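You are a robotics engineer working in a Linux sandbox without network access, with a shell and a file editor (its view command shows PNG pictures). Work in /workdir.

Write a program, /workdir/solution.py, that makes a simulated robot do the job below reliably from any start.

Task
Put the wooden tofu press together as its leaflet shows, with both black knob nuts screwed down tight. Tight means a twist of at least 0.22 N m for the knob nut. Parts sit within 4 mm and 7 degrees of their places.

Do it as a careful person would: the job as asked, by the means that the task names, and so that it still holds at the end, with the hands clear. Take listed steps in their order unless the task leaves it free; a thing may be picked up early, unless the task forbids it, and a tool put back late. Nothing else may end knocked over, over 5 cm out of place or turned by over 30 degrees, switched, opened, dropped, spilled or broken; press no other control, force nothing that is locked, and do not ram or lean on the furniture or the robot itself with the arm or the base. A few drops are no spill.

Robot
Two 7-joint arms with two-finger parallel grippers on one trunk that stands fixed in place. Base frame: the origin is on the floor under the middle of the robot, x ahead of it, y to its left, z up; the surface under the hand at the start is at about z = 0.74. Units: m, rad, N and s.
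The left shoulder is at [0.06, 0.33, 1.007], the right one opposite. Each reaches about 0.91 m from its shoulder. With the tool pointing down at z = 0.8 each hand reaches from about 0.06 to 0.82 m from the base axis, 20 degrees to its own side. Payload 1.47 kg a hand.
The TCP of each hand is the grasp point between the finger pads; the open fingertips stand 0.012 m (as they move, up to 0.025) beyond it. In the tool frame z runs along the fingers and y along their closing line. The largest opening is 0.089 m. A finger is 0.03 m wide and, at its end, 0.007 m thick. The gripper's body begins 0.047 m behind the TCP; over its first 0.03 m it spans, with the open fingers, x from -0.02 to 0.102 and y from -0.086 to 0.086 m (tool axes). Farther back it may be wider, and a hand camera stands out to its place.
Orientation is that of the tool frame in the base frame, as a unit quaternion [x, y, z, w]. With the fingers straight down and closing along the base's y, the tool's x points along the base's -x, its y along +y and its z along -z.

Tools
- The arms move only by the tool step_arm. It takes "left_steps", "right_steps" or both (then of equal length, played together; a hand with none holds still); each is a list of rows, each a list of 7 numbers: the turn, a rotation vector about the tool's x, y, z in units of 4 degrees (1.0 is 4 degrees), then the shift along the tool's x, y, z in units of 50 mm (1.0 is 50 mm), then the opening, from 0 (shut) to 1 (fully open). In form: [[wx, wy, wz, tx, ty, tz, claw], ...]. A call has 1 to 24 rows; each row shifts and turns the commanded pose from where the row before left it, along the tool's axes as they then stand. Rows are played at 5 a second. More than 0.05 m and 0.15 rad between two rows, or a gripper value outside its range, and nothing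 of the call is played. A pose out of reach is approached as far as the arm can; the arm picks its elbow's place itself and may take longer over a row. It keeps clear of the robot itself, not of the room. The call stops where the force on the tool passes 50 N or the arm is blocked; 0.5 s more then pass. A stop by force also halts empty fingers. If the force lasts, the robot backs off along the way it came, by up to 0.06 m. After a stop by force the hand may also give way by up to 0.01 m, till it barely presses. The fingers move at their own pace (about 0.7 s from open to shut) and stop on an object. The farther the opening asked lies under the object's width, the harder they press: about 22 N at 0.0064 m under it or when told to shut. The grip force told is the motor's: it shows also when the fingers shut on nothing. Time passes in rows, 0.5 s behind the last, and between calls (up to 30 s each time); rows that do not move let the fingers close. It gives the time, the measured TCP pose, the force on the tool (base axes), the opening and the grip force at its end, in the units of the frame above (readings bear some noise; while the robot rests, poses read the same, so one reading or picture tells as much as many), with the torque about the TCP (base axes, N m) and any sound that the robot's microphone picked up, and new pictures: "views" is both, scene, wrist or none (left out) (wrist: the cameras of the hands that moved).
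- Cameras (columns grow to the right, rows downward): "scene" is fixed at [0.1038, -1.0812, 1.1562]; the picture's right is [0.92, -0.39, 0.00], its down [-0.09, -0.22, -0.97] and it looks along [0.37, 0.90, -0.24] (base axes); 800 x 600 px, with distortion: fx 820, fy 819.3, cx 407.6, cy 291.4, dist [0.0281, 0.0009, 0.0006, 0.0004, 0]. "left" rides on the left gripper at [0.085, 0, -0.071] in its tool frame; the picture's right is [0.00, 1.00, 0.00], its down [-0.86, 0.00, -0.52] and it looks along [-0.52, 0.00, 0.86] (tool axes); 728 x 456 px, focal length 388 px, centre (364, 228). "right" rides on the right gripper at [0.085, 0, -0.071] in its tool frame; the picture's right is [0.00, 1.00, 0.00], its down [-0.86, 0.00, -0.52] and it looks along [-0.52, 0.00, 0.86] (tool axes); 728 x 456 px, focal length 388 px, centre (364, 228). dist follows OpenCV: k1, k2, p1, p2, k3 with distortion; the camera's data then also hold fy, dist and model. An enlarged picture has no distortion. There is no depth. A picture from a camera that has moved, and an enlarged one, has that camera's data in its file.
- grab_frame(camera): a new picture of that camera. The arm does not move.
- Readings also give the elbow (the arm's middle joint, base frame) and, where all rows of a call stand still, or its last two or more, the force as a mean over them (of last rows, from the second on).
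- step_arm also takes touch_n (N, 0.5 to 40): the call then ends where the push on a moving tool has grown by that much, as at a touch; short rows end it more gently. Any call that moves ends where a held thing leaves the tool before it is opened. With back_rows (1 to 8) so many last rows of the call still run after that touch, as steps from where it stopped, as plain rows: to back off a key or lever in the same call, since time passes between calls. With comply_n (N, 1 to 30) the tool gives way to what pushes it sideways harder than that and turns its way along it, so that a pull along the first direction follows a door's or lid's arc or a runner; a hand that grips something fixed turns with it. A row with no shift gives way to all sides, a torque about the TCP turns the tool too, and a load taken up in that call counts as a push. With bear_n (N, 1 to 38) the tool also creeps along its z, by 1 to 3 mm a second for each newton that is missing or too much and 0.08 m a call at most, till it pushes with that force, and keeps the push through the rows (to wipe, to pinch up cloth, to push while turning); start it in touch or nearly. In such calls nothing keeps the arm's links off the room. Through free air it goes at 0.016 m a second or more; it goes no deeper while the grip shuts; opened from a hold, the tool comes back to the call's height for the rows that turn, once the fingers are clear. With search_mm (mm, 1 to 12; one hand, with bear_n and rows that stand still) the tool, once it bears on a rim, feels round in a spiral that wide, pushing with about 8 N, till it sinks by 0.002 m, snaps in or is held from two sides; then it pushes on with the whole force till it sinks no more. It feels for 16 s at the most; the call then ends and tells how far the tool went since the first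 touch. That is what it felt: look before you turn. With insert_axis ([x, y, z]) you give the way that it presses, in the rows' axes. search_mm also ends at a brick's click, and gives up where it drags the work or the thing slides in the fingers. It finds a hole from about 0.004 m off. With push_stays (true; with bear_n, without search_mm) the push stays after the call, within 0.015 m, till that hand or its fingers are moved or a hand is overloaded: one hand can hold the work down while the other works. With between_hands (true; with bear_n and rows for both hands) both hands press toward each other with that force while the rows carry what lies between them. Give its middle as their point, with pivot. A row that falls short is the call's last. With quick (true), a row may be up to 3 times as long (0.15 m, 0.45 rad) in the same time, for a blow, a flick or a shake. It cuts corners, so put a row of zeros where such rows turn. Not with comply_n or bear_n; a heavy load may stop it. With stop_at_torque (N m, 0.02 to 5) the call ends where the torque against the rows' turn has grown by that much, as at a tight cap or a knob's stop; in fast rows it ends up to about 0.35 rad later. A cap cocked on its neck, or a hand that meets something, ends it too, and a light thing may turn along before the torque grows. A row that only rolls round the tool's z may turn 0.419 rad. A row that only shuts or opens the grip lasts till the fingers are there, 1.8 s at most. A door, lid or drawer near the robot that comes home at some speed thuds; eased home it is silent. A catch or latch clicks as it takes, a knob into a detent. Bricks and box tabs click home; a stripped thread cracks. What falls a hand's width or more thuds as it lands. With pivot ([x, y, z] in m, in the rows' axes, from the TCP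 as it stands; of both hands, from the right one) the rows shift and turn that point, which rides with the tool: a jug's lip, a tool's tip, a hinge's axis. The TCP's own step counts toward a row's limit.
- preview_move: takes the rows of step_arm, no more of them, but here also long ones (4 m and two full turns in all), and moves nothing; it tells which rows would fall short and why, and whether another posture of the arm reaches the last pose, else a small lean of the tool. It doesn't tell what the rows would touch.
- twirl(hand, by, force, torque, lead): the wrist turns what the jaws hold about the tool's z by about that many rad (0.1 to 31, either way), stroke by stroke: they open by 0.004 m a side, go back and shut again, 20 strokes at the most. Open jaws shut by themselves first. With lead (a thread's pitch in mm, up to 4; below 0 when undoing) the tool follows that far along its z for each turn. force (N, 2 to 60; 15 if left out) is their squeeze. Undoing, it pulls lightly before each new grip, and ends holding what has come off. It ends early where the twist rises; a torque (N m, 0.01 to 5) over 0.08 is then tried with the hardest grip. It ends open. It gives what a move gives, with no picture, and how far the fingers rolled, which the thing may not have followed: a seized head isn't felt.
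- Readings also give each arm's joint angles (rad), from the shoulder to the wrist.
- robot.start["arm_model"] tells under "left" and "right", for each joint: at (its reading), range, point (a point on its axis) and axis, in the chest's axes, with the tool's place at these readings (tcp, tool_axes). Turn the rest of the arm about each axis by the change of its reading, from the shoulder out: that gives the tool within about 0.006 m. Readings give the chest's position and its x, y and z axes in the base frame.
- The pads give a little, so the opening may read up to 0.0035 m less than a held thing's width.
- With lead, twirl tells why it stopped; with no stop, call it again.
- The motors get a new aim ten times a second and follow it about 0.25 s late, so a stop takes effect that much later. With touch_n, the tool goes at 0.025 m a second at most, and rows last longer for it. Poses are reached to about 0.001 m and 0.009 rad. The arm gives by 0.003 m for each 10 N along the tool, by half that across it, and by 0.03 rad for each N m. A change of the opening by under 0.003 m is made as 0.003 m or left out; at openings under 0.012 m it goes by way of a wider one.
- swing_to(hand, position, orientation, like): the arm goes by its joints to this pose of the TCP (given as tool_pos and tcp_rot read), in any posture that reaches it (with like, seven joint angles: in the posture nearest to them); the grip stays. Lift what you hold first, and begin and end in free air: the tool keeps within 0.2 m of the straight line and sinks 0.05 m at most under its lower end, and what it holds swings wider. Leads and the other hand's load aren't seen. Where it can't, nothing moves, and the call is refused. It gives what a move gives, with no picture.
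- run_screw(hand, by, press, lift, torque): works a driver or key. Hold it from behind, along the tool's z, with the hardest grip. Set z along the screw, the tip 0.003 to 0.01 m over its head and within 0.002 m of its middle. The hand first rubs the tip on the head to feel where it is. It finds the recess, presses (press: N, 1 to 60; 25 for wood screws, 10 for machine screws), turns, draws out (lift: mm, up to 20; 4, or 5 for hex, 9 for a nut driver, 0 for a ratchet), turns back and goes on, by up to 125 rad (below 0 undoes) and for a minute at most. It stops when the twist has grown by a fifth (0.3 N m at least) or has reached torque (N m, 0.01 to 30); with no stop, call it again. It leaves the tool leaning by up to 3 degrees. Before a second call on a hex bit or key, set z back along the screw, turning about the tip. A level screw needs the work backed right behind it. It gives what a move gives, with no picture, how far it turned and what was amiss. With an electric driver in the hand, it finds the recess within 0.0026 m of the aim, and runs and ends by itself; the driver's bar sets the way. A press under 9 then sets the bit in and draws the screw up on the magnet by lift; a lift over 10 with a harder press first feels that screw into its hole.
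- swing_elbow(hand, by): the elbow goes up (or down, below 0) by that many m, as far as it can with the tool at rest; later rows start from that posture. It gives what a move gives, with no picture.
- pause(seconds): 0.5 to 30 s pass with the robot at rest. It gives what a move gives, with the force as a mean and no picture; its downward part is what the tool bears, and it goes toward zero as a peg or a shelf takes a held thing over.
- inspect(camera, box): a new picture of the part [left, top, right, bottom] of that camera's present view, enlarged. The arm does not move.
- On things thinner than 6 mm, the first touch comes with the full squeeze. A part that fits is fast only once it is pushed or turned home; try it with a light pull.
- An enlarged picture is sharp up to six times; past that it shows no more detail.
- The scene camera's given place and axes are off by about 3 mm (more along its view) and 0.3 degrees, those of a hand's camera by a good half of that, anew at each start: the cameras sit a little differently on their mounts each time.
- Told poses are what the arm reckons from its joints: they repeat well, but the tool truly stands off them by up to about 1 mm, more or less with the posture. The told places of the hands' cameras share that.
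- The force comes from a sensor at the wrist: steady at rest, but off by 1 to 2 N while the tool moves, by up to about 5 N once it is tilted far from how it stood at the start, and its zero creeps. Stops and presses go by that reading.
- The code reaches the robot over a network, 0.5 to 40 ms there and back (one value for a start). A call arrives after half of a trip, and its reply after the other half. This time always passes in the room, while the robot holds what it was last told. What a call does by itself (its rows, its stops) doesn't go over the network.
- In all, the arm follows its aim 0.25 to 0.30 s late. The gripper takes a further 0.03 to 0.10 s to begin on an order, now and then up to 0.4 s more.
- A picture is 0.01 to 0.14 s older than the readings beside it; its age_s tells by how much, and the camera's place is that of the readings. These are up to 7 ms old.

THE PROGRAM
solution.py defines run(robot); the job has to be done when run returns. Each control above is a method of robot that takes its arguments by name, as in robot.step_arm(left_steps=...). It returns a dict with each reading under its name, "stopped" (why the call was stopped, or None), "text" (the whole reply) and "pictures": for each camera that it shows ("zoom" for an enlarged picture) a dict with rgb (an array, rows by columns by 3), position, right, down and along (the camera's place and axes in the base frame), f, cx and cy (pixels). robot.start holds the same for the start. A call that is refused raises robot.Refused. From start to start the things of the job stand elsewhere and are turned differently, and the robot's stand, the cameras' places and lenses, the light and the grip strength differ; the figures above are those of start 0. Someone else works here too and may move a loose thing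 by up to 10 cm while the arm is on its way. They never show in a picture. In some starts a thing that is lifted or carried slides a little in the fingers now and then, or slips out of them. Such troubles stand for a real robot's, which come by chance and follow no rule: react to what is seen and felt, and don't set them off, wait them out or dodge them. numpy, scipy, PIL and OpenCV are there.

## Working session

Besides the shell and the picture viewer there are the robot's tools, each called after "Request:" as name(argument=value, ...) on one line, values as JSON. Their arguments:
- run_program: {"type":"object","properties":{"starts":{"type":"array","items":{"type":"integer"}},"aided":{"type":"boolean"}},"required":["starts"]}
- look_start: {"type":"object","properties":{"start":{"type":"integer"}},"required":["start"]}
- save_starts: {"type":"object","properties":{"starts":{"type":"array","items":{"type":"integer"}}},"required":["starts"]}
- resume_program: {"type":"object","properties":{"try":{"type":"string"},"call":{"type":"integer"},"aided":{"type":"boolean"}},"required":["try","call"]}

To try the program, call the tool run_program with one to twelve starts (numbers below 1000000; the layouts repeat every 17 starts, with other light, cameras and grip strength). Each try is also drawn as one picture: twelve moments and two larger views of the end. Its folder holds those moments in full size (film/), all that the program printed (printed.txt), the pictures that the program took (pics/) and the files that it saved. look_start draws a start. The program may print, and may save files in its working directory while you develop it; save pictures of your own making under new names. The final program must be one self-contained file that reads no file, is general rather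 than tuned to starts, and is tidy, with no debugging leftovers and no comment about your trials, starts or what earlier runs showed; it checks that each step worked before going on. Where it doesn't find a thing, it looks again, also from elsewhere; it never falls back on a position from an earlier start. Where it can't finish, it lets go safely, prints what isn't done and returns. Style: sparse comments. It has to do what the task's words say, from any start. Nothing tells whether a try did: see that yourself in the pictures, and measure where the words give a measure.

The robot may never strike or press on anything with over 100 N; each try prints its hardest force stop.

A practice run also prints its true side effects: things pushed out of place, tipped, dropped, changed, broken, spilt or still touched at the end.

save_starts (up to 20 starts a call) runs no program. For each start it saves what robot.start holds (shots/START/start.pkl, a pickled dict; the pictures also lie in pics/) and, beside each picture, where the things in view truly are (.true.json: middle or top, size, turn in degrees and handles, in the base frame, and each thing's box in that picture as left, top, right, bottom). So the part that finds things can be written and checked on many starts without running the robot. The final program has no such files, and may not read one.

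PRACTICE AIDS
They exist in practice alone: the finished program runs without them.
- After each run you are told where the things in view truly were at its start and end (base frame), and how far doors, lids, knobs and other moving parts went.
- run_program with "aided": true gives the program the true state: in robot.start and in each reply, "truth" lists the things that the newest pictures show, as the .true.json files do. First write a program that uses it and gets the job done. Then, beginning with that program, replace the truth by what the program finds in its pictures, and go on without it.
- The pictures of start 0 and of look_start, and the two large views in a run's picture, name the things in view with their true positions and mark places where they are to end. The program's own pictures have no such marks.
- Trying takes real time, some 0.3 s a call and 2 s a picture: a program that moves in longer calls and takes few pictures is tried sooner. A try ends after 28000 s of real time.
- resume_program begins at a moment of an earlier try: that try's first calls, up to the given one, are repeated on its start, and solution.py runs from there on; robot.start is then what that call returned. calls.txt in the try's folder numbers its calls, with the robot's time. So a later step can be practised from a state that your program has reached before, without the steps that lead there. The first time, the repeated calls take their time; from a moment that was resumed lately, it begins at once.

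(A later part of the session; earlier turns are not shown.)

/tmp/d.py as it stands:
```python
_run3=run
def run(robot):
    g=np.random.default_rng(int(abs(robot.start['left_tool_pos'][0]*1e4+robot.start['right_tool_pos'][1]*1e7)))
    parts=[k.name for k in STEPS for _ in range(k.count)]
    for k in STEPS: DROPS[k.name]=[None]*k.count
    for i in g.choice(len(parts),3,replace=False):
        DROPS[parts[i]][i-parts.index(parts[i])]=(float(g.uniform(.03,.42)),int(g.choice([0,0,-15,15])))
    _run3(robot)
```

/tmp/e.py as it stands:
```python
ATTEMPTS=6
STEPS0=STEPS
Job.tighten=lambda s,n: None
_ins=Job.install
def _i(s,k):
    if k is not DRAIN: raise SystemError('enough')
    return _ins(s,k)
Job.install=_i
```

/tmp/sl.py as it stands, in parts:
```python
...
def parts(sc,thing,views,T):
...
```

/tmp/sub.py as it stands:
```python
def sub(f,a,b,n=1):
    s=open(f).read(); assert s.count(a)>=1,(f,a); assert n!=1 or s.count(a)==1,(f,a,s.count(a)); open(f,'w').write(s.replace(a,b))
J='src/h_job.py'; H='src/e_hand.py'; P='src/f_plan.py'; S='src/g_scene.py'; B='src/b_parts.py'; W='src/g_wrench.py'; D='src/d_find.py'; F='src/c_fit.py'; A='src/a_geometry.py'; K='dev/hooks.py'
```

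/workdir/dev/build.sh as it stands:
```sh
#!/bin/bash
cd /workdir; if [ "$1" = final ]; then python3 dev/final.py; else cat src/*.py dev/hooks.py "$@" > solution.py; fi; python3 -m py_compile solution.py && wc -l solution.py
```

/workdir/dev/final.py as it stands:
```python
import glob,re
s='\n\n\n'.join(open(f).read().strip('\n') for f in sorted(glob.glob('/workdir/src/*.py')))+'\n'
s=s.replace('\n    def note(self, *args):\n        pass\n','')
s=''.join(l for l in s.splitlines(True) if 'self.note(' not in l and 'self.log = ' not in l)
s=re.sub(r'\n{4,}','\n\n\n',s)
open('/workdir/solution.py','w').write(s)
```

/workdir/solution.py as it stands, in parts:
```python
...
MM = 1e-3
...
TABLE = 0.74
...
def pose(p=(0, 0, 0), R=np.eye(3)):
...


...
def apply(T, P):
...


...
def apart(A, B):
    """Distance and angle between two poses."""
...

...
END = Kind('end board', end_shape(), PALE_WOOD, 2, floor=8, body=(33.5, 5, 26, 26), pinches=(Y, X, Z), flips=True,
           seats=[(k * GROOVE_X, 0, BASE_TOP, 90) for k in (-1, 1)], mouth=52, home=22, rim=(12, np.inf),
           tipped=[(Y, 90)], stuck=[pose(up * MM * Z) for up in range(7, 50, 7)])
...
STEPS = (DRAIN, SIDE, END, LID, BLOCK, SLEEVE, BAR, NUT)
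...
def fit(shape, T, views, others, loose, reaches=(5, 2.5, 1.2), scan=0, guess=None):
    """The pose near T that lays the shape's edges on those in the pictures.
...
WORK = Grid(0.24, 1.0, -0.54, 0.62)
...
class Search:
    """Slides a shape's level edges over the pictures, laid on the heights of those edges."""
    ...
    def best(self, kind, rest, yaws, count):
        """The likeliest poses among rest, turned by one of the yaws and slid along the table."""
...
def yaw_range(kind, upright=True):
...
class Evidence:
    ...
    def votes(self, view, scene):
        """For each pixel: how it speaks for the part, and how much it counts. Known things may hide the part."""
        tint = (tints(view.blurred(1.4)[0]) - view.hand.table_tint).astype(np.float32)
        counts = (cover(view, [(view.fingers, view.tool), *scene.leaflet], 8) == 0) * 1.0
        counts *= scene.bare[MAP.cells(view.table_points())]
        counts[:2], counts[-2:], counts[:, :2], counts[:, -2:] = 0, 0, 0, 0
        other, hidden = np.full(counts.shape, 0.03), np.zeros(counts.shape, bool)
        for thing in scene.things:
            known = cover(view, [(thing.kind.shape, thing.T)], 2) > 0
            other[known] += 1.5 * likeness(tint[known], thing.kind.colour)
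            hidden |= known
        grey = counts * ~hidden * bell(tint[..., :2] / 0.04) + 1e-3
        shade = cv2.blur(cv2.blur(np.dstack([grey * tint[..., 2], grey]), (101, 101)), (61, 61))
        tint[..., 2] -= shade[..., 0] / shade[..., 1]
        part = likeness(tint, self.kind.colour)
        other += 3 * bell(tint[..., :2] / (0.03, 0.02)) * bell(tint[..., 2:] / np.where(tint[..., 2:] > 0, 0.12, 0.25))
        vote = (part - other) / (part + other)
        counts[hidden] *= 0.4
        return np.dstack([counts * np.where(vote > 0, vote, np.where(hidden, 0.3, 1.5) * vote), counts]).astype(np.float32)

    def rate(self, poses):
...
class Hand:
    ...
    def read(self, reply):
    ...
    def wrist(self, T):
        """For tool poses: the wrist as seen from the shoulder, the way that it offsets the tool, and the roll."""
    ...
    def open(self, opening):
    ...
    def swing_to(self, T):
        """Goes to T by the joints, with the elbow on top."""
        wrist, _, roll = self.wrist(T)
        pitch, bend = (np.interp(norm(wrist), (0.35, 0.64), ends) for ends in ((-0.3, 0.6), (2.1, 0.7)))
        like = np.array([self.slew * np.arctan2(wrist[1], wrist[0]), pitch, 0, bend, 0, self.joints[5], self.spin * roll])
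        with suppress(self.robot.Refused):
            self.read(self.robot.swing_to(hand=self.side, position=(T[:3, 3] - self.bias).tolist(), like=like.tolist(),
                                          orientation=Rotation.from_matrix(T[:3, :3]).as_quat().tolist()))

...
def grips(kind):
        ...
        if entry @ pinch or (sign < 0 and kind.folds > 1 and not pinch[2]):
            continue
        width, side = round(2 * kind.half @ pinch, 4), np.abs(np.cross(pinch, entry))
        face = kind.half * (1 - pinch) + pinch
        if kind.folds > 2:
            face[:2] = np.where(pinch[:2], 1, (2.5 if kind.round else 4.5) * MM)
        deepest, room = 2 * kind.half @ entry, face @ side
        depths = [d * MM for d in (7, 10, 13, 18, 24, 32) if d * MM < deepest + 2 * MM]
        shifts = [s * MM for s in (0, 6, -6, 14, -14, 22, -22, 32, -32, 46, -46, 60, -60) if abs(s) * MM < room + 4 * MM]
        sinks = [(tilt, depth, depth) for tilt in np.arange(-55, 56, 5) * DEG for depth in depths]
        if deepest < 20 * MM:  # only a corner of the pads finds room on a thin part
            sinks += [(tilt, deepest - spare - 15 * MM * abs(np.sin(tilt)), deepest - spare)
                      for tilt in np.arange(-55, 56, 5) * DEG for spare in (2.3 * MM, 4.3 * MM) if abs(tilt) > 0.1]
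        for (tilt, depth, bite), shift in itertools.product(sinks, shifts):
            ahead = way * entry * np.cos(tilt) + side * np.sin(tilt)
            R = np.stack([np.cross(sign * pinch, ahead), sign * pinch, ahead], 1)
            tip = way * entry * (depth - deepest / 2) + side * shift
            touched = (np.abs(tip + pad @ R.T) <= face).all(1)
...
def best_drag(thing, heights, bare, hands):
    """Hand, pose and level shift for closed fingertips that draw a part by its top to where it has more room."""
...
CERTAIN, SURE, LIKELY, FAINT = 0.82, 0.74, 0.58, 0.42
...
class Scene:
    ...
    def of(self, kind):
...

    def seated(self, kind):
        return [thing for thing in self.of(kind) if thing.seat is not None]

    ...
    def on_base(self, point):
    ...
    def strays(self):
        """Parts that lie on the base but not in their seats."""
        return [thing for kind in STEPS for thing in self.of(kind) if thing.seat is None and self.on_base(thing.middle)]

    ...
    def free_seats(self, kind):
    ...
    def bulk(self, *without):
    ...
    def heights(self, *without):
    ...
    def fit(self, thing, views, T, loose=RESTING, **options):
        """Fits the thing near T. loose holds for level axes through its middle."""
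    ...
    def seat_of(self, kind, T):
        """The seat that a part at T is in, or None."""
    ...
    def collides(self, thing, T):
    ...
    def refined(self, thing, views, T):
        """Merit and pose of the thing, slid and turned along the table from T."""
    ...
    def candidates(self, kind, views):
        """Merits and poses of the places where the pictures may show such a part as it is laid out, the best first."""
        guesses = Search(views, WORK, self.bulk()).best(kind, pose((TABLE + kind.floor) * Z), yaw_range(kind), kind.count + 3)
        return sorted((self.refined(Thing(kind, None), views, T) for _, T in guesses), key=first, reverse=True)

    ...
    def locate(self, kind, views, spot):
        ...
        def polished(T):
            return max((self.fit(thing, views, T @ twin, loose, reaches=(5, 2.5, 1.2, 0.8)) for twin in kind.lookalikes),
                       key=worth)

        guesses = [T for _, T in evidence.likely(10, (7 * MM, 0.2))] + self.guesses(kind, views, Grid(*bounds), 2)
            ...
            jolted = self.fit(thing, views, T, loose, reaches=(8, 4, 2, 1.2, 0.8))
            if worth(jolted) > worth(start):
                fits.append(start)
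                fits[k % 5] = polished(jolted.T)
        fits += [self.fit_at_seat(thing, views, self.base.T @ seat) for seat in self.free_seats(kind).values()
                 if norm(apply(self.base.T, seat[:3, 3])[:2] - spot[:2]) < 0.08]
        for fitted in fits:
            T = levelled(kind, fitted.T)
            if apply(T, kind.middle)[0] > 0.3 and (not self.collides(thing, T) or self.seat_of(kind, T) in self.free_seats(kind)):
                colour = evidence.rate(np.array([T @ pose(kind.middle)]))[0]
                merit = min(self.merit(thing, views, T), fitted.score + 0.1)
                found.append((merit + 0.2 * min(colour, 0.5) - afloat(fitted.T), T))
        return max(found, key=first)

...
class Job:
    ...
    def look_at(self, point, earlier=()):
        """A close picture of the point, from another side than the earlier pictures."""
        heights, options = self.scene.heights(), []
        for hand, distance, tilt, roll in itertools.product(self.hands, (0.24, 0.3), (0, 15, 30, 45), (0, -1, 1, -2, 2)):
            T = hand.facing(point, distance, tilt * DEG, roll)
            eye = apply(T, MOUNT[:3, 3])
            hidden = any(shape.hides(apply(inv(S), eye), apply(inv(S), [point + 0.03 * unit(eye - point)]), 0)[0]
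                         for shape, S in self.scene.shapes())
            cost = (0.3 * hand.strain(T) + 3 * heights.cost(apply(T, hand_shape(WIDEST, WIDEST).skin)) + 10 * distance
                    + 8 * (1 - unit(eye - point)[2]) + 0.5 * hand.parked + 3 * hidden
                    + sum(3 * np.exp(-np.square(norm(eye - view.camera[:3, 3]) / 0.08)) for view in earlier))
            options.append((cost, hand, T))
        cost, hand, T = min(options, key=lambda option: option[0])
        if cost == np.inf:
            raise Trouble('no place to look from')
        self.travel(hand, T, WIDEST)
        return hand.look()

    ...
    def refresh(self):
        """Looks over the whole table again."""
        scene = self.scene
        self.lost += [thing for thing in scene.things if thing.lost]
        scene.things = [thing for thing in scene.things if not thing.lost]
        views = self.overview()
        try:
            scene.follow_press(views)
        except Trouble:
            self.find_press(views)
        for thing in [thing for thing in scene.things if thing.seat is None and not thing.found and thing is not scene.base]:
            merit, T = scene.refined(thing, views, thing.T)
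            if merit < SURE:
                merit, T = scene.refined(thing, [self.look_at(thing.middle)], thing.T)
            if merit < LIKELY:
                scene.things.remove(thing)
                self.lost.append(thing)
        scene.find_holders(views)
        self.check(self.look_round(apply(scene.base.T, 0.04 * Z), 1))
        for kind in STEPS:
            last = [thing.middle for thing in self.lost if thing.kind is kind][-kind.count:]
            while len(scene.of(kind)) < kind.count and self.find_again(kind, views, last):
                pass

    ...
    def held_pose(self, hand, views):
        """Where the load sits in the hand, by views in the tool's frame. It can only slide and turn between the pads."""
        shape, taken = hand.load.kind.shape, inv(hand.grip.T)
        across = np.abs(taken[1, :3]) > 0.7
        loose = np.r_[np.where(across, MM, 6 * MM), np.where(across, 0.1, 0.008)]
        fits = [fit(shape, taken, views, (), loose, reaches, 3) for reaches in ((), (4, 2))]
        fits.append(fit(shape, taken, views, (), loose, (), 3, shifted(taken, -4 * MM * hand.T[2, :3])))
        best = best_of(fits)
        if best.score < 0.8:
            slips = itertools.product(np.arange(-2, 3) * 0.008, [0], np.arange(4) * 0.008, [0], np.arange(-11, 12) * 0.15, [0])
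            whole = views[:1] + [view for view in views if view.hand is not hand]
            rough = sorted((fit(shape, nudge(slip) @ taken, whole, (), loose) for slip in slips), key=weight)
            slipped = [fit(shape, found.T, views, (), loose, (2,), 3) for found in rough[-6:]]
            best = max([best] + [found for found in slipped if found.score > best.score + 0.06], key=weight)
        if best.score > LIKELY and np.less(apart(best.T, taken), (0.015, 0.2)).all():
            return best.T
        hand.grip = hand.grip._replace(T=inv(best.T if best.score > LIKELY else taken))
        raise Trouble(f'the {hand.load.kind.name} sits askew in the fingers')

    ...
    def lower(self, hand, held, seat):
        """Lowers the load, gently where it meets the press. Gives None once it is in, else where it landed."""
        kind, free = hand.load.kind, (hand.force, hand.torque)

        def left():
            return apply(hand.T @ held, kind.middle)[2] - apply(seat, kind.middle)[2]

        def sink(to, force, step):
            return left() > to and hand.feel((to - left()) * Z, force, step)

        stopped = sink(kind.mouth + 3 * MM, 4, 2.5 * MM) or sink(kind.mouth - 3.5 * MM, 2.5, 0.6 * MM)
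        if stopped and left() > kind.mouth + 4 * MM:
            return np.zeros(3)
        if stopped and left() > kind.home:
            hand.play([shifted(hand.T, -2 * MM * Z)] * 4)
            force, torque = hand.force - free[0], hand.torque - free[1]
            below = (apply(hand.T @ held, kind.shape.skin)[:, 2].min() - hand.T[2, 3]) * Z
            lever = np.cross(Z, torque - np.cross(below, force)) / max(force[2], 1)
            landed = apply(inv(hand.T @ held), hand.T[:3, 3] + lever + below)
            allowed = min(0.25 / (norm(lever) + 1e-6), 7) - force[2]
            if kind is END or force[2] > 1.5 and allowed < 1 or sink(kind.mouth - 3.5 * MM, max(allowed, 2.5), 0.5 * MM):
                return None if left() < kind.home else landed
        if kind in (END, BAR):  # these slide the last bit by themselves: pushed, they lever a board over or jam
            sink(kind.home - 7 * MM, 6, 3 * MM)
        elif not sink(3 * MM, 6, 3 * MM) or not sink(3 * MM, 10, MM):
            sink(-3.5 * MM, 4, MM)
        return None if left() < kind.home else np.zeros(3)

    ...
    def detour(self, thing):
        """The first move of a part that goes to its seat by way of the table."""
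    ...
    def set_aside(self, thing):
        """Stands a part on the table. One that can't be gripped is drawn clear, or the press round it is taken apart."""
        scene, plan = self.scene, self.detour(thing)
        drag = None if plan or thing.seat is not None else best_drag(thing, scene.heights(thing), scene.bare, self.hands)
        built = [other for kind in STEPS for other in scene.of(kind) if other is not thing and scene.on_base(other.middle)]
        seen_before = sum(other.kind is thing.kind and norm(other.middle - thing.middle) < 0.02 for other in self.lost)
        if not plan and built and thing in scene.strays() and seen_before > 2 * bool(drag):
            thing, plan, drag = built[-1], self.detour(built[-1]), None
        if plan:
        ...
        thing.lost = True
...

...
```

```bash
cd /workdir; python3 - <<'E'
exec(open('/tmp/sub.py').read())
sub(D,'''        return np.dstack([counts * np.where(vote > 0, vote, np.where(hidden, 0.3, 1.5) * vote), counts]).astype(np.float32)
''','''        vote = np.where(vote > 0, vote, np.where(hidden, 0.3, 1.5) * vote)
        return np.dstack([counts * vote, counts]).astype(np.float32)
''')
sub(H,'''        like = np.array([self.slew * np.arctan2(wrist[1], wrist[0]), pitch, 0, bend, 0, self.joints[5], self.spin * roll])
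''','''        slew = self.slew * np.arctan2(wrist[1], wrist[0])
        like = np.array([slew, pitch, 0, bend, 0, self.joints[5], self.spin * roll])
''')
sub(P,'''        shifts = [s * MM for s in (0, 6, -6, 14, -14, 22, -22, 32, -32, 46, -46, 60, -60) if abs(s) * MM < room + 4 * MM]
''','''        shifts = [0] + [k * s * MM for s in (6, 14, 22, 32, 46, 60) for k in (1, -1) if s * MM < room + 4 * MM]
''')
sub(S,'''        guesses = Search(views, WORK, self.bulk()).best(kind, pose((TABLE + kind.floor) * Z), yaw_range(kind), kind.count + 3)
''','''        search = Search(views, WORK, self.bulk())
        guesses = search.best(kind, pose((TABLE + kind.floor) * Z), yaw_range(kind), kind.count + 3)
''')
sub(S,'''            return max((self.fit(thing, views, T @ twin, loose, reaches=(5, 2.5, 1.2, 0.8)) for twin in kind.lookalikes),
                       key=worth)
''','''            turned = [T @ twin for twin in kind.lookalikes]
            return max((self.fit(thing, views, T, loose, reaches=(5, 2.5, 1.2, 0.8)) for T in turned), key=worth)
''')
sub(S,'''            if apply(T, kind.middle)[0] > 0.3 and (not self.collides(thing, T) or self.seat_of(kind, T) in self.free_seats(kind)):
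''','''            possible = not self.collides(thing, T) or self.seat_of(kind, T) in self.free_seats(kind)
            if possible and apply(T, kind.middle)[0] > 0.3:
''')
sub(J,'''        for hand, distance, tilt, roll in itertools.product(self.hands, (0.24, 0.3), (0, 15, 30, 45), (0, -1, 1, -2, 2)):
''','''        ways = itertools.product(self.hands, (0.24, 0.3), (0, 15, 30, 45), (0, -1, 1, -2, 2))
        for hand, distance, tilt, roll in ways:
''')
sub(J,'''        for thing in [thing for thing in scene.things if thing.seat is None and not thing.found and thing is not scene.base]:
            merit, T = scene.refined(thing, views, thing.T)
            if merit < SURE:
                merit, T = scene.refined(thing, [self.look_at(thing.middle)], thing.T)
''','''        for thing in [thing for thing in scene.parts() if thing.seat is None and not thing.found]:
            merit, _ = scene.refined(thing, views, thing.T)
            if merit < SURE:
                merit, _ = scene.refined(thing, [self.look_at(thing.middle)], thing.T)
''')
sub(S,'''    def seated(self, kind):''','''    def parts(self):
        return [thing for kind in STEPS for thing in self.of(kind)]

    def seated(self, kind):''')
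sub(S,'''[thing for kind in STEPS for thing in self.of(kind) if thing.seat is None and self.on_base''','''[thing for thing in self.parts() if thing.seat is None and self.on_base''')
sub(J,'''"""Where the load sits in the hand, by views in the tool's frame. It can only slide and turn between the pads."""''','''"""Where the load sits in the hand, by views in the tool's frame. It can slide and turn between the pads."""''')
sub(J,'''            slips = itertools.product(np.arange(-2, 3) * 0.008, [0], np.arange(4) * 0.008, [0], np.arange(-11, 12) * 0.15, [0])
''','''            slips = [(8 * MM * x, 0, 8 * MM * z, 0, 0.15 * k, 0)
                     for x in range(-2, 3) for z in range(4) for k in range(-11, 12)]
''')
sub(J,'''            if kind is END or force[2] > 1.5 and allowed < 1 or sink(kind.mouth - 3.5 * MM, max(allowed, 2.5), 0.5 * MM):
''','''            shaky = kind is END or force[2] > 1.5 and allowed < 1
            if shaky or sink(kind.mouth - 3.5 * MM, max(allowed, 2.5), 0.5 * MM):
''')
sub(J,'''        """Stands a part on the table. One that can't be gripped is drawn clear, or the press round it is taken apart."""
        scene, plan = self.scene, self.detour(thing)
        drag = None if plan or thing.seat is not None else best_drag(thing, scene.heights(thing), scene.bare, self.hands)
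        built = [other for kind in STEPS for other in scene.of(kind) if other is not thing and scene.on_base(other.middle)]
''','''        """Stands a part on the table. One that can't be gripped is drawn clear, or what boxes it in is taken out."""
        scene, plan, drag = self.scene, self.detour(thing), None
        if not plan and thing.seat is None:
            drag = best_drag(thing, scene.heights(thing), scene.bare, self.hands)
        built = [other for other in scene.parts() if other is not thing and scene.on_base(other.middle)]
''')
sub(J,'''  # these slide the last bit by themselves: pushed, they lever a board over or jam''','''  # these slide the last bit by themselves''')
E
dev/build.sh final; awk 'length>120{print FILENAME":"NR": "length": "$0}' solution.py; sed -n '/def set_aside/,/def move/p' solution.py; cp -r src old/src_v7; dev/build.sh /tmp/d.py; echo 'Job.tighten=lambda s,n: None
ATTEMPTS=16' > /tmp/e.py;  dev/build.sh /tmp/d.py /tmp/e.py
```

```text
2192 solution.py
    def set_aside(self, thing):
        """Stands a part on the table. One that can't be gripped is drawn clear, or what boxes it in is taken out."""
        scene, plan, drag = self.scene, self.detour(thing), None
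        if not plan and thing.seat is None:
            drag = best_drag(thing, scene.heights(thing), scene.bare, self.hands)
        built = [other for other in scene.parts() if other is not thing and scene.on_base(other.middle)]
        seen_before = sum(other.kind is thing.kind and norm(other.middle - thing.middle) < 0.02 for other in self.lost)
        if not plan and built and thing in scene.strays() and seen_before > 2 * bool(drag):
            thing, plan, drag = built[-1], self.detour(built[-1]), None
        if plan:
            return self.move(thing, plan, lambda: self.put_down(plan.hand, plan.goal))
        thing.lost = True
        if drag:
            self.drag(thing, *drag)
        raise Trouble(f'the {thing.kind.name} lay where neither hand could take it')

    def drag(self, thing, hand, T, by):
        self.travel(hand, hand.within_reach(shifted(T, LIFT * Z)), MM)
        hand.go(shifted(T, HOVER * Z))
        if hand.feel(-2 * HOVER * Z, 2.5, MM):
            hand.play(between(hand.T, shifted(hand.T, by), 4 * MM), bear_n=5)
            thing.T = shifted(thing.T, by)
        hand.rise(LIFT)

    def move(self, thing, plan, leave):
2357 solution.py
2359 solution.py
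```

Request:
run_program(starts=[68,69,70,71,72,73])

```text
start 68: the program ran to its end; ended at 2539 s after 1395 calls; force stops 0; side effects: tp nut0 on the floor; picture: runs/065_start68/film.png
truly, at the start (base frame, m): tofu press base middle [0.653, 0.032, 0.811], turned -106.0 degrees; ribbed drain board middle [0.516, 0.245, 0.749], turned 66.0 degrees; grooved side board middle [0.676, 0.3, 0.779], turned -70.0 degrees; end board middle [0.647, 0.237, 0.774], turned -70.0 degrees; grooved side board middle [0.721, 0.316, 0.779], turned -70.0 degrees; end board middle [0.614, 0.331, 0.774], turned -70.0 degrees; pressing lid middle [0.472, -0.18, 0.767], turned -95.0 degrees; round pressing block middle [0.476, -0.294, 0.753], turned 168.0 degrees; stop sleeve middle [0.618, -0.157, 0.79], turned 101.0 degrees; stop sleeve middle [0.629, -0.22, 0.79], turned 101.0 degrees; cross bar middle [0.498, 0.018, 0.749], turned -90.0 degrees; knob nut middle [0.701, -0.196, 0.749], turned 103.0 degrees; knob nut middle [0.541, -0.197, 0.749], turned -5.0 degrees; green tea mooncake middle [0.617, -0.395, 0.761], turned -75.0 degrees; baked mooncake middle [0.527, -0.395, 0.761], turned -100.0 degrees; cooling board middle [0.572, -0.395, 0.745], turned -90.0 degrees
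truly, at the end (base frame, m): tofu press base middle [0.653, 0.031, 0.811], turned -106.0 degrees; grooved side board middle [0.688, 0.021, 0.785], turned -106.0 degrees; end board middle [0.635, -0.032, 0.79], turned -16.0 degrees; grooved side board middle [0.618, 0.041, 0.785], turned 74.0 degrees; end board middle [0.671, 0.094, 0.79], turned -16.0 degrees; pressing lid middle [0.655, 0.032, 0.804], turned -106.0 degrees; round pressing block middle [0.655, 0.032, 0.831], turned -58.0 degrees; stop sleeve middle [0.681, 0.132, 0.804], turned 69.0 degrees; stop sleeve middle [0.624, -0.07, 0.804], turned 114.0 degrees; cross bar middle [0.653, 0.032, 0.854], turned 74.0 degrees; knob nut middle [0.624, -0.07, 0.879], turned -152.0 degrees; silver divider middle [0.567, 0.585, 0.784], turned -90.0 degrees; silver divider middle [0.602, 0.585, 0.784], turned -90.0 degrees; baked mooncake middle [0.527, -0.395, 0.761], turned -100.0 degrees; copper divider middle [0.637, 0.585, 0.784], turned -90.0 degrees
truly, parts that move: red gift box left wall top turns from 90 (shut) to 0 (open) degrees: 0 at the start, 0 to 0 on the way, 0 at the end; red gift box left outer wall turns from 90 (shut) to 0 (open) degrees: -0 at the start, -0 to -0 on the way, -0 at the end
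 fingers
Trouble: INJECTED end board at [561. 276. 859.]
Trouble: INJECTED knob nut at [621. -73. 925.]
Trouble: INJECTED knob nut at [629. -59. 914.]
Trouble: one knob nut is missing
Trouble: one knob nut is missing
Trouble: one knob nut is missing
Trouble: one knob nut is missing
Trouble: one knob nut is missing
Trouble: one knob nut is missing
Trouble: one knob nut is missing
Trouble: one knob nut is missing
Trouble: one knob nut is missing
Trouble: one knob nut is missing
Trouble: one knob nut is missing
Trouble: one knob nut is missing
Not done: 1 knob nut to put in, 2 knob nut to tighten

start 69: the program ran to its end; ended at 1471 s after 814 calls; force stops 0; side effects: none; picture: runs/065_start69/film.png
truly, at the start (base frame, m): tofu press base middle [0.639, -0.021, 0.811], turned -98.0 degrees; ribbed drain board middle [0.494, 0.193, 0.749], turned 8.0 degrees; grooved side board middle [0.696, 0.241, 0.779], turned -91.0 degrees; end board middle [0.648, 0.192, 0.774], turned -91.0 degrees; grooved side board middle [0.744, 0.241, 0.779], turned -91.0 degrees; end board middle [0.649, 0.292, 0.774], turned -91.0 degrees; pressing lid middle [0.567, -0.313, 0.767], turned 35.0 degrees; round pressing block middle [0.604, -0.215, 0.753], turned 154.0 degrees; stop sleeve middle [0.689, -0.211, 0.79], turned 90.0 degrees; stop sleeve middle [0.688, -0.275, 0.79], turned 90.0 degrees; cross bar middle [0.509, -0.094, 0.749], turned -93.0 degrees; knob nut middle [0.798, -0.283, 0.749], turned 123.0 degrees; knob nut middle [0.434, -0.02, 0.749], turned -68.0 degrees; baked mooncake middle [0.527, -0.445, 0.761], turned -100.0 degrees; green tea mooncake middle [0.617, -0.445, 0.761], turned -75.0 degrees; cooling board middle [0.572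, -0.445, 0.745], turned -90.0 degrees
truly, at the end (base frame, m): tofu press base middle [0.638, -0.021, 0.811], turned -99.0 degrees; grooved side board middle [0.603, -0.016, 0.785], turned 81.0 degrees; end board middle [0.629, -0.087, 0.79], turned -8.0 degrees; grooved side board middle [0.674, -0.027, 0.785], turned -98.0 degrees; end board middle [0.648, 0.043, 0.79], turned 172.0 degrees; pressing lid middle [0.638, -0.022, 0.804], turned 81.0 degrees; round pressing block middle [0.639, -0.022, 0.831], turned 25.0 degrees; stop sleeve middle [0.623, -0.124, 0.804], turned 111.0 degrees; stop sleeve middle [0.654, 0.082, 0.804], turned 120.0 degrees; cross bar middle [0.638, -0.022, 0.854], turned 82.0 degrees; knob nut middle [0.623, -0.125, 0.879], turned -143.0 degrees; knob nut middle [0.654, 0.083, 0.879], turned 112.0 degrees; silver divider middle [0.567, 0.535, 0.784], turned -90.0 degrees; red gift box left front ear middle [0.451, -0.607, 0.741], turned to -0.0 degrees (shut 90.0, open 0.0); baked mooncake middle [0.527, -0.445, 0.761], turned -100.0 degrees; silver divider middle [0.602, 0.535, 0.784], turned -90.0 degrees
truly, parts that move: red gift box left front ear turns from 90 (shut) to 0 (open) degrees: -0 at the start, -0 to -0 on the way, -0 at the end; red gift box left inner wall turns from 90 (shut) to 0 (open) degrees: 0 at the start, 0 to 0 on the way, 0 at the end
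Trouble: INJECTED drain board at [546.  36. 820.]
Trouble: the drain board lay where neither hand could take it
Trouble: the fingers met something above the cross bar
Trouble: INJECTED knob nut at [666.  95. 934.]
Not done: 2 knob nut to tighten

start 70: the program ran to its end; ended at 1386 s after 770 calls; force stops 0; side effects: none; picture: runs/065_start70/film.png
truly, at the start (base frame, m): tofu press base middle [0.652, 0.057, 0.811], turned -92.0 degrees; ribbed drain board middle [0.487, 0.345, 0.749], turned 19.0 degrees; grooved side board middle [0.67, 0.302, 0.779], turned -88.0 degrees; end board middle [0.623, 0.251, 0.774], turned -88.0 degrees; grooved side board middle [0.718, 0.303, 0.779], turned -88.0 degrees; end board middle [0.621, 0.351, 0.774], turned -88.0 degrees; pressing lid middle [0.441, -0.071, 0.767], turned 100.0 degrees; round pressing block middle [0.437, 0.112, 0.753], turned 47.0 degrees; stop sleeve middle [0.678, -0.183, 0.79], turned 100.0 degrees; stop sleeve middle [0.688, -0.246, 0.79], turned 100.0 degrees; cross bar middle [0.519, 0.094, 0.749], turned 92.0 degrees; knob nut middle [0.537, -0.077, 0.749], turned 102.0 degrees; knob nut middle [0.519, -0.274, 0.749], turned -23.0 degrees; baked mooncake middle [0.527, -0.395, 0.761], turned -100.0 degrees; cooling board middle [0.572, -0.395, 0.745], turned -90.0 degrees; green tea mooncake middle [0.617, -0.395, 0.761], turned -75.0 degrees
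truly, at the end (base frame, m): tofu press base middle [0.652, 0.057, 0.811], turned -92.0 degrees; grooved side board middle [0.688, 0.055, 0.785], turned -91.0 degrees; end board middle [0.65, -0.009, 0.79], turned -2.0 degrees; grooved side board middle [0.616, 0.057, 0.785], turned 89.0 degrees; end board middle [0.654, 0.121, 0.79], turned -2.0 degrees; pressing lid middle [0.651, 0.056, 0.804], turned -92.0 degrees; round pressing block middle [0.651, 0.055, 0.831], turned 91.0 degrees; stop sleeve middle [0.648, -0.048, 0.804], turned 84.0 degrees; stop sleeve middle [0.655, 0.162, 0.804], turned 44.0 degrees; cross bar middle [0.652, 0.057, 0.854], turned 88.0 degrees; knob nut middle [0.654, 0.162, 0.879], turned -31.0 degrees; knob nut middle [0.649, -0.048, 0.879], turned 163.0 degrees; silver divider middle [0.567, 0.585, 0.784], turned -90.0 degrees; red gift box left front ear middle [0.452, -0.557, 0.741], turned to -0.0 degrees (shut 90.0, open 0.0); silver divider middle [0.602, 0.585, 0.784], turned -90.0 degrees; red gift box front wall middle [0.451, -0.67, 0.741], turned to 0.0 degrees (shut 90.0, open 0.0)
truly, parts that move: red gift box left front ear turns from 90 (shut) to 0 (open) degrees: -0 at the start, -0 to -0 on the way, -0 at the end; red gift box front wall turns from 90 (shut) to 0 (open) degrees: 0 at the start, 0 to 0 on the way, 0 at the end; red gift box left wall top turns from 90 (shut) to 0 (open) degrees: 0 at the start, 0 to 0 on the way, 0 at the end
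Trouble: INJECTED side board at [694. 260. 934.]
Trouble: INJECTED lid at [583.  25. 859.]
Trouble: INJECTED sleeve at [ 668. -107.  941.]
Not done: 2 knob nut to tighten

start 71: the program ran to its end; ended at 1622 s after 840 calls; force stops 0; side effects: none; picture: runs/065_start71/film.png
truly, at the start (base frame, m): tofu press base middle [0.605, 0.114, 0.811], turned -97.0 degrees; ribbed drain board middle [0.461, 0.398, 0.749], turned 61.0 degrees; grooved side board middle [0.6, 0.366, 0.779], turned -86.0 degrees; end board middle [0.556, 0.313, 0.774], turned -86.0 degrees; grooved side board middle [0.648, 0.369, 0.779], turned -86.0 degrees; end board middle [0.549, 0.412, 0.774], turned -86.0 degrees; pressing lid middle [0.469, -0.173, 0.767], turned -77.0 degrees; round pressing block middle [0.445, 0.147, 0.753], turned -111.0 degrees; stop sleeve middle [0.599, -0.151, 0.79], turned 66.0 degrees; stop sleeve middle [0.573, -0.209, 0.79], turned 66.0 degrees; cross bar middle [0.387, 0.087, 0.749], turned -88.0 degrees; knob nut middle [0.649, -0.068, 0.749], turned -119.0 degrees; knob nut middle [0.75, -0.102, 0.749], turned -86.0 degrees; baked mooncake middle [0.477, -0.345, 0.761], turned -100.0 degrees; green peg stand middle [0.586, -0.18, 0.755], turned -114.0 degrees; cooling board middle [0.522, -0.345, 0.745], turned -90.0 degrees
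truly, at the end (base frame, m): tofu press base middle [0.605, 0.114, 0.811], turned -97.0 degrees; grooved side board middle [0.569, 0.118, 0.785], turned 83.0 degrees; end board middle [0.612, 0.179, 0.79], turned 174.0 degrees; grooved side board middle [0.641, 0.11, 0.785], turned -97.0 degrees; end board middle [0.599, 0.05, 0.79], turned 174.0 degrees; pressing lid middle [0.606, 0.113, 0.804], turned -96.0 degrees; round pressing block middle [0.606, 0.113, 0.831], turned 167.0 degrees; stop sleeve middle [0.617, 0.218, 0.804], turned 14.0 degrees; stop sleeve middle [0.594, 0.01, 0.804], turned -90.0 degrees; cross bar middle [0.605, 0.114, 0.854], turned -97.0 degrees; knob nut middle [0.617, 0.219, 0.879], turned -172.0 degrees; knob nut middle [0.593, 0.01, 0.879], turned -172.0 degrees; silver divider middle [0.517, 0.635, 0.784], turned -90.0 degrees; silver divider middle [0.552, 0.635, 0.784], turned -90.0 degrees; copper divider middle [0.587, 0.635, 0.784], turned -90.0 degrees; baked mooncake middle [0.477, -0.345, 0.761], turned -100.0 degrees
truly, parts that move: red gift box left front ear turns from 90 (shut) to 0 (open) degrees: -0 at the start, -0 to -0 on the way, -0 at the end; red gift box front wall turns from 90 (shut) to 0 (open) degrees: 0 at the start, 0 to 0 on the way, 0 at the end
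Trouble: INJECTED side board at [600. 308. 952.]
Trouble: INJECTED side board at [649. 340. 884.]
Trouble: INJECTED knob nut at [636. 120. 935.]
Not done: 2 knob nut to tighten

start 72: the program ran to its end; ended at 1494 s after 768 calls; force stops 0; side effects: none; picture: runs/065_start72/film.png
truly, at the start (base frame, m): tofu press base middle [0.671, 0.067, 0.811], turned -87.0 degrees; ribbed drain board middle [0.803, 0.354, 0.749], turned -62.0 degrees; grooved side board middle [0.602, 0.316, 0.779], turned -83.0 degrees; end board middle [0.561, 0.26, 0.774], turned -83.0 degrees; grooved side board middle [0.649, 0.322, 0.779], turned -83.0 degrees; end board middle [0.548, 0.359, 0.774], turned -83.0 degrees; pressing lid middle [0.508, -0.265, 0.767], turned -177.0 degrees; round pressing block middle [0.589, -0.145, 0.753], turned 90.0 degrees; stop sleeve middle [0.712, -0.18, 0.79], turned 86.0 degrees; stop sleeve middle [0.708, -0.243, 0.79], turned 86.0 degrees; cross bar middle [0.47, 0.012, 0.749], turned -98.0 degrees; knob nut middle [0.644, -0.313, 0.749], turned 162.0 degrees; knob nut middle [0.556, 0.099, 0.749], turned 154.0 degrees; green drying rack middle [0.602, 0.316, 0.751], turned -83.0 degrees; brass stove leg middle [0.712, 0.539, 0.804], turned -90.0 degrees; silver divider middle [0.567, 0.585, 0.784], turned -90.0 degrees
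truly, at the end (base frame, m): tofu press base middle [0.671, 0.068, 0.811], turned -86.0 degrees; grooved side board middle [0.635, 0.066, 0.785], turned 94.0 degrees; end board middle [0.675, 0.003, 0.79], turned 3.0 degrees; grooved side board middle [0.707, 0.07, 0.785], turned -87.0 degrees; end board middle [0.667, 0.133, 0.79], turned 3.0 degrees; pressing lid middle [0.671, 0.068, 0.804], turned 93.0 degrees; round pressing block middle [0.671, 0.067, 0.831], turned -73.0 degrees; stop sleeve middle [0.664, 0.173, 0.804], turned 112.0 degrees; stop sleeve middle [0.678, -0.037, 0.804], turned -151.0 degrees; cross bar middle [0.671, 0.068, 0.854], turned -87.0 degrees; knob nut middle [0.677, -0.037, 0.879], turned 18.0 degrees; knob nut middle [0.665, 0.173, 0.879], turned -161.0 degrees; silver divider middle [0.567, 0.585, 0.784], turned -90.0 degrees; silver divider middle [0.602, 0.585, 0.784], turned -90.0 degrees; baked mooncake middle [0.527, -0.395, 0.761], turned -100.0 degrees; copper divider middle [0.637, 0.585, 0.784], turned -90.0 degrees
truly, parts that move: red gift box left front ear turns from 90 (shut) to 0 (open) degrees: -0 at the start, -0 to -0 on the way, -0 at the end; red gift box front wall turns from 90 (shut) to 0 (open) degrees: 0 at the start, 0 to 0 on the way, 0 at the end; red gift box left wall top turns from 90 (shut) to 0 (open) degrees: 0 at the start, 0 to 0 on the way, 0 at the end
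Trouble: INJECTED end board at [621. 158. 885.]
Trouble: INJECTED pressing block at [628.  40. 883.]
Trouble: the cross bar slipped out of the fingers
Not done: 2 knob nut to tighten

start 73: the program ran to its end; ended at 2912 s after 1296 calls; force stops 0; side effects: none; picture: runs/065_start73/film.png
truly, at the start (base frame, m): tofu press base middle [0.63, 0.091, 0.811], turned -88.0 degrees; ribbed drain board middle [0.444, 0.366, 0.749], turned 101.0 degrees; grooved side board middle [0.646, 0.342, 0.779], turned -92.0 degrees; end board middle [0.596, 0.294, 0.774], turned -92.0 degrees; grooved side board middle [0.694, 0.34, 0.779], turned -92.0 degrees; end board middle [0.599, 0.394, 0.774], turned -92.0 degrees; pressing lid middle [0.497, -0.122, 0.767], turned -2.0 degrees; round pressing block middle [0.74, -0.019, 0.753], turned -119.0 degrees; stop sleeve middle [0.675, -0.113, 0.79], turned 105.0 degrees; stop sleeve middle [0.691, -0.175, 0.79], turned 105.0 degrees; cross bar middle [0.461, 0.145, 0.749], turned 58.0 degrees; knob nut middle [0.471, -0.031, 0.749], turned -9.0 degrees; knob nut middle [0.448, -0.25, 0.749], turned 37.0 degrees; baked mooncake middle [0.527, -0.345, 0.761], turned -100.0 degrees; cooling board middle [0.572, -0.345, 0.745], turned -90.0 degrees; green peg stand middle [0.683, -0.144, 0.755], turned -75.0 degrees
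truly, at the end (base frame, m): tofu press base middle [0.63, 0.091, 0.811], turned -88.0 degrees; ribbed drain board middle [0.631, 0.091, 0.768], turned 92.0 degrees; grooved side board middle [0.623, 0.303, 0.776], turned -92.0 degrees; end board middle [0.591, 0.291, 0.775], turned -92.0 degrees; grooved side board middle [0.666, 0.092, 0.785], turned -88.0 degrees; end board middle [0.595, 0.391, 0.775], turned -92.0 degrees; pressing lid middle [0.497, -0.122, 0.767], turned -2.0 degrees; round pressing block middle [0.74, -0.019, 0.753], turned -119.0 degrees; stop sleeve middle [0.675, -0.113, 0.79], turned 105.0 degrees; stop sleeve middle [0.691, -0.175, 0.79], turned 105.0 degrees; cross bar middle [0.461, 0.145, 0.749], turned 58.0 degrees; knob nut middle [0.471, -0.031, 0.749], turned -9.0 degrees; knob nut middle [0.448, -0.25, 0.749], turned 37.0 degrees; red gift box left front ear middle [0.451, -0.507, 0.741], turned to -0.0 degrees (shut 90.0, open 0.0); red gift box front wall middle [0.451, -0.62, 0.741], turned to 0.0 degrees (shut 90.0, open 0.0); silver divider middle [0.567, 0.635, 0.784], turned -90.0 degrees
truly, parts that move: red gift box left front ear turns from 90 (shut) to 0 (open) degrees: -0 at the start, -0 to -0 on the way, -0 at the end; red gift box front wall turns from 90 (shut) to 0 (open) degrees: 0 at the start, 0 to 0 on the way, 0 at the end; red gift box left outer wall turns from 90 (shut) to 0 (open) degrees: -0 at the start, -0 to -0 on the way, -0 at the end; red gift box left inner wall turns from 90 (shut) to 0 (open) degrees: 0 at the start, 0 to 0 on the way, 0 at the end
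 lay where neither hand could take it
Trouble: the side board lay where neither hand could take it
Trouble: the side board lay where neither hand could take it
Trouble: one side board is missing
Trouble: one side board is missing
Trouble: one side board is missing
Trouble: one side board is missing
Trouble: one side board is missing
Trouble: one side board is missing
Trouble: one side board is missing
Trouble: one side board is missing
Trouble: one side board is missing
Trouble: one side board is missing
Not done: 1 side board to put in, 2 end board to put in, 1 lid to put in, 1 pressing block
```

```bash
cd /workdir; ls; ls dev; ls runs 2>/dev/null | tail -5; cat dev/build.sh; cat dev/log.sh; cat dev/brief.sh
```

```text
__pycache__
dev
old
pics
runs
shots
solution.py
src
start0
brief.sh
build.sh
bundle.py
chain.py
common.py
crop.py
det.py
det2.py
edges.py
final.py
fix13.pkl
grid.py
held.py
held2.py
hooks.py
lay0.png
lay1.png
lay2.png
lay3.png
lay4.png
lay5.png
layouts.py
loc.py
locall.py
log.sh
m.png
m2.png
meas.py
mont.py
mount.py
nutfit.py
nutfit2.py
nutfit3.py
pick.py
plan0.py
res.sh
resid.py
show.py
stats.py
survey_job.py
t1.py
t2.py
t3.py
t4.py
top.py
truth.py
x.py
xlib.py
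y.py
065_start69
065_start70
065_start71
065_start72
065_start73
#!/bin/bash
cd /workdir; if [ "$1" = final ]; then python3 dev/final.py; else cat src/*.py dev/hooks.py "$@" > solution.py; fi; python3 -m py_compile solution.py && wc -l solution.py
#!/bin/bash
sed -E 's/  */ /g; s/\[ /[/g; s/ \]/]/g; s/array\(//g; s/ b (0\.[89][0-9]*|1) 0\.[789][0-9]* [0-9]+//g' /workdir/runs/$1/log.txt | cut -c1-170
#!/bin/bash
/workdir/dev/log.sh $1 | grep -v '^ v[0-9]\|elbow\|^ nut v' | sed 's/ b 0\.[0-9]* 0\.[0-9]* [0-9]*//g; s/array(//g' | cut -c1-130
```

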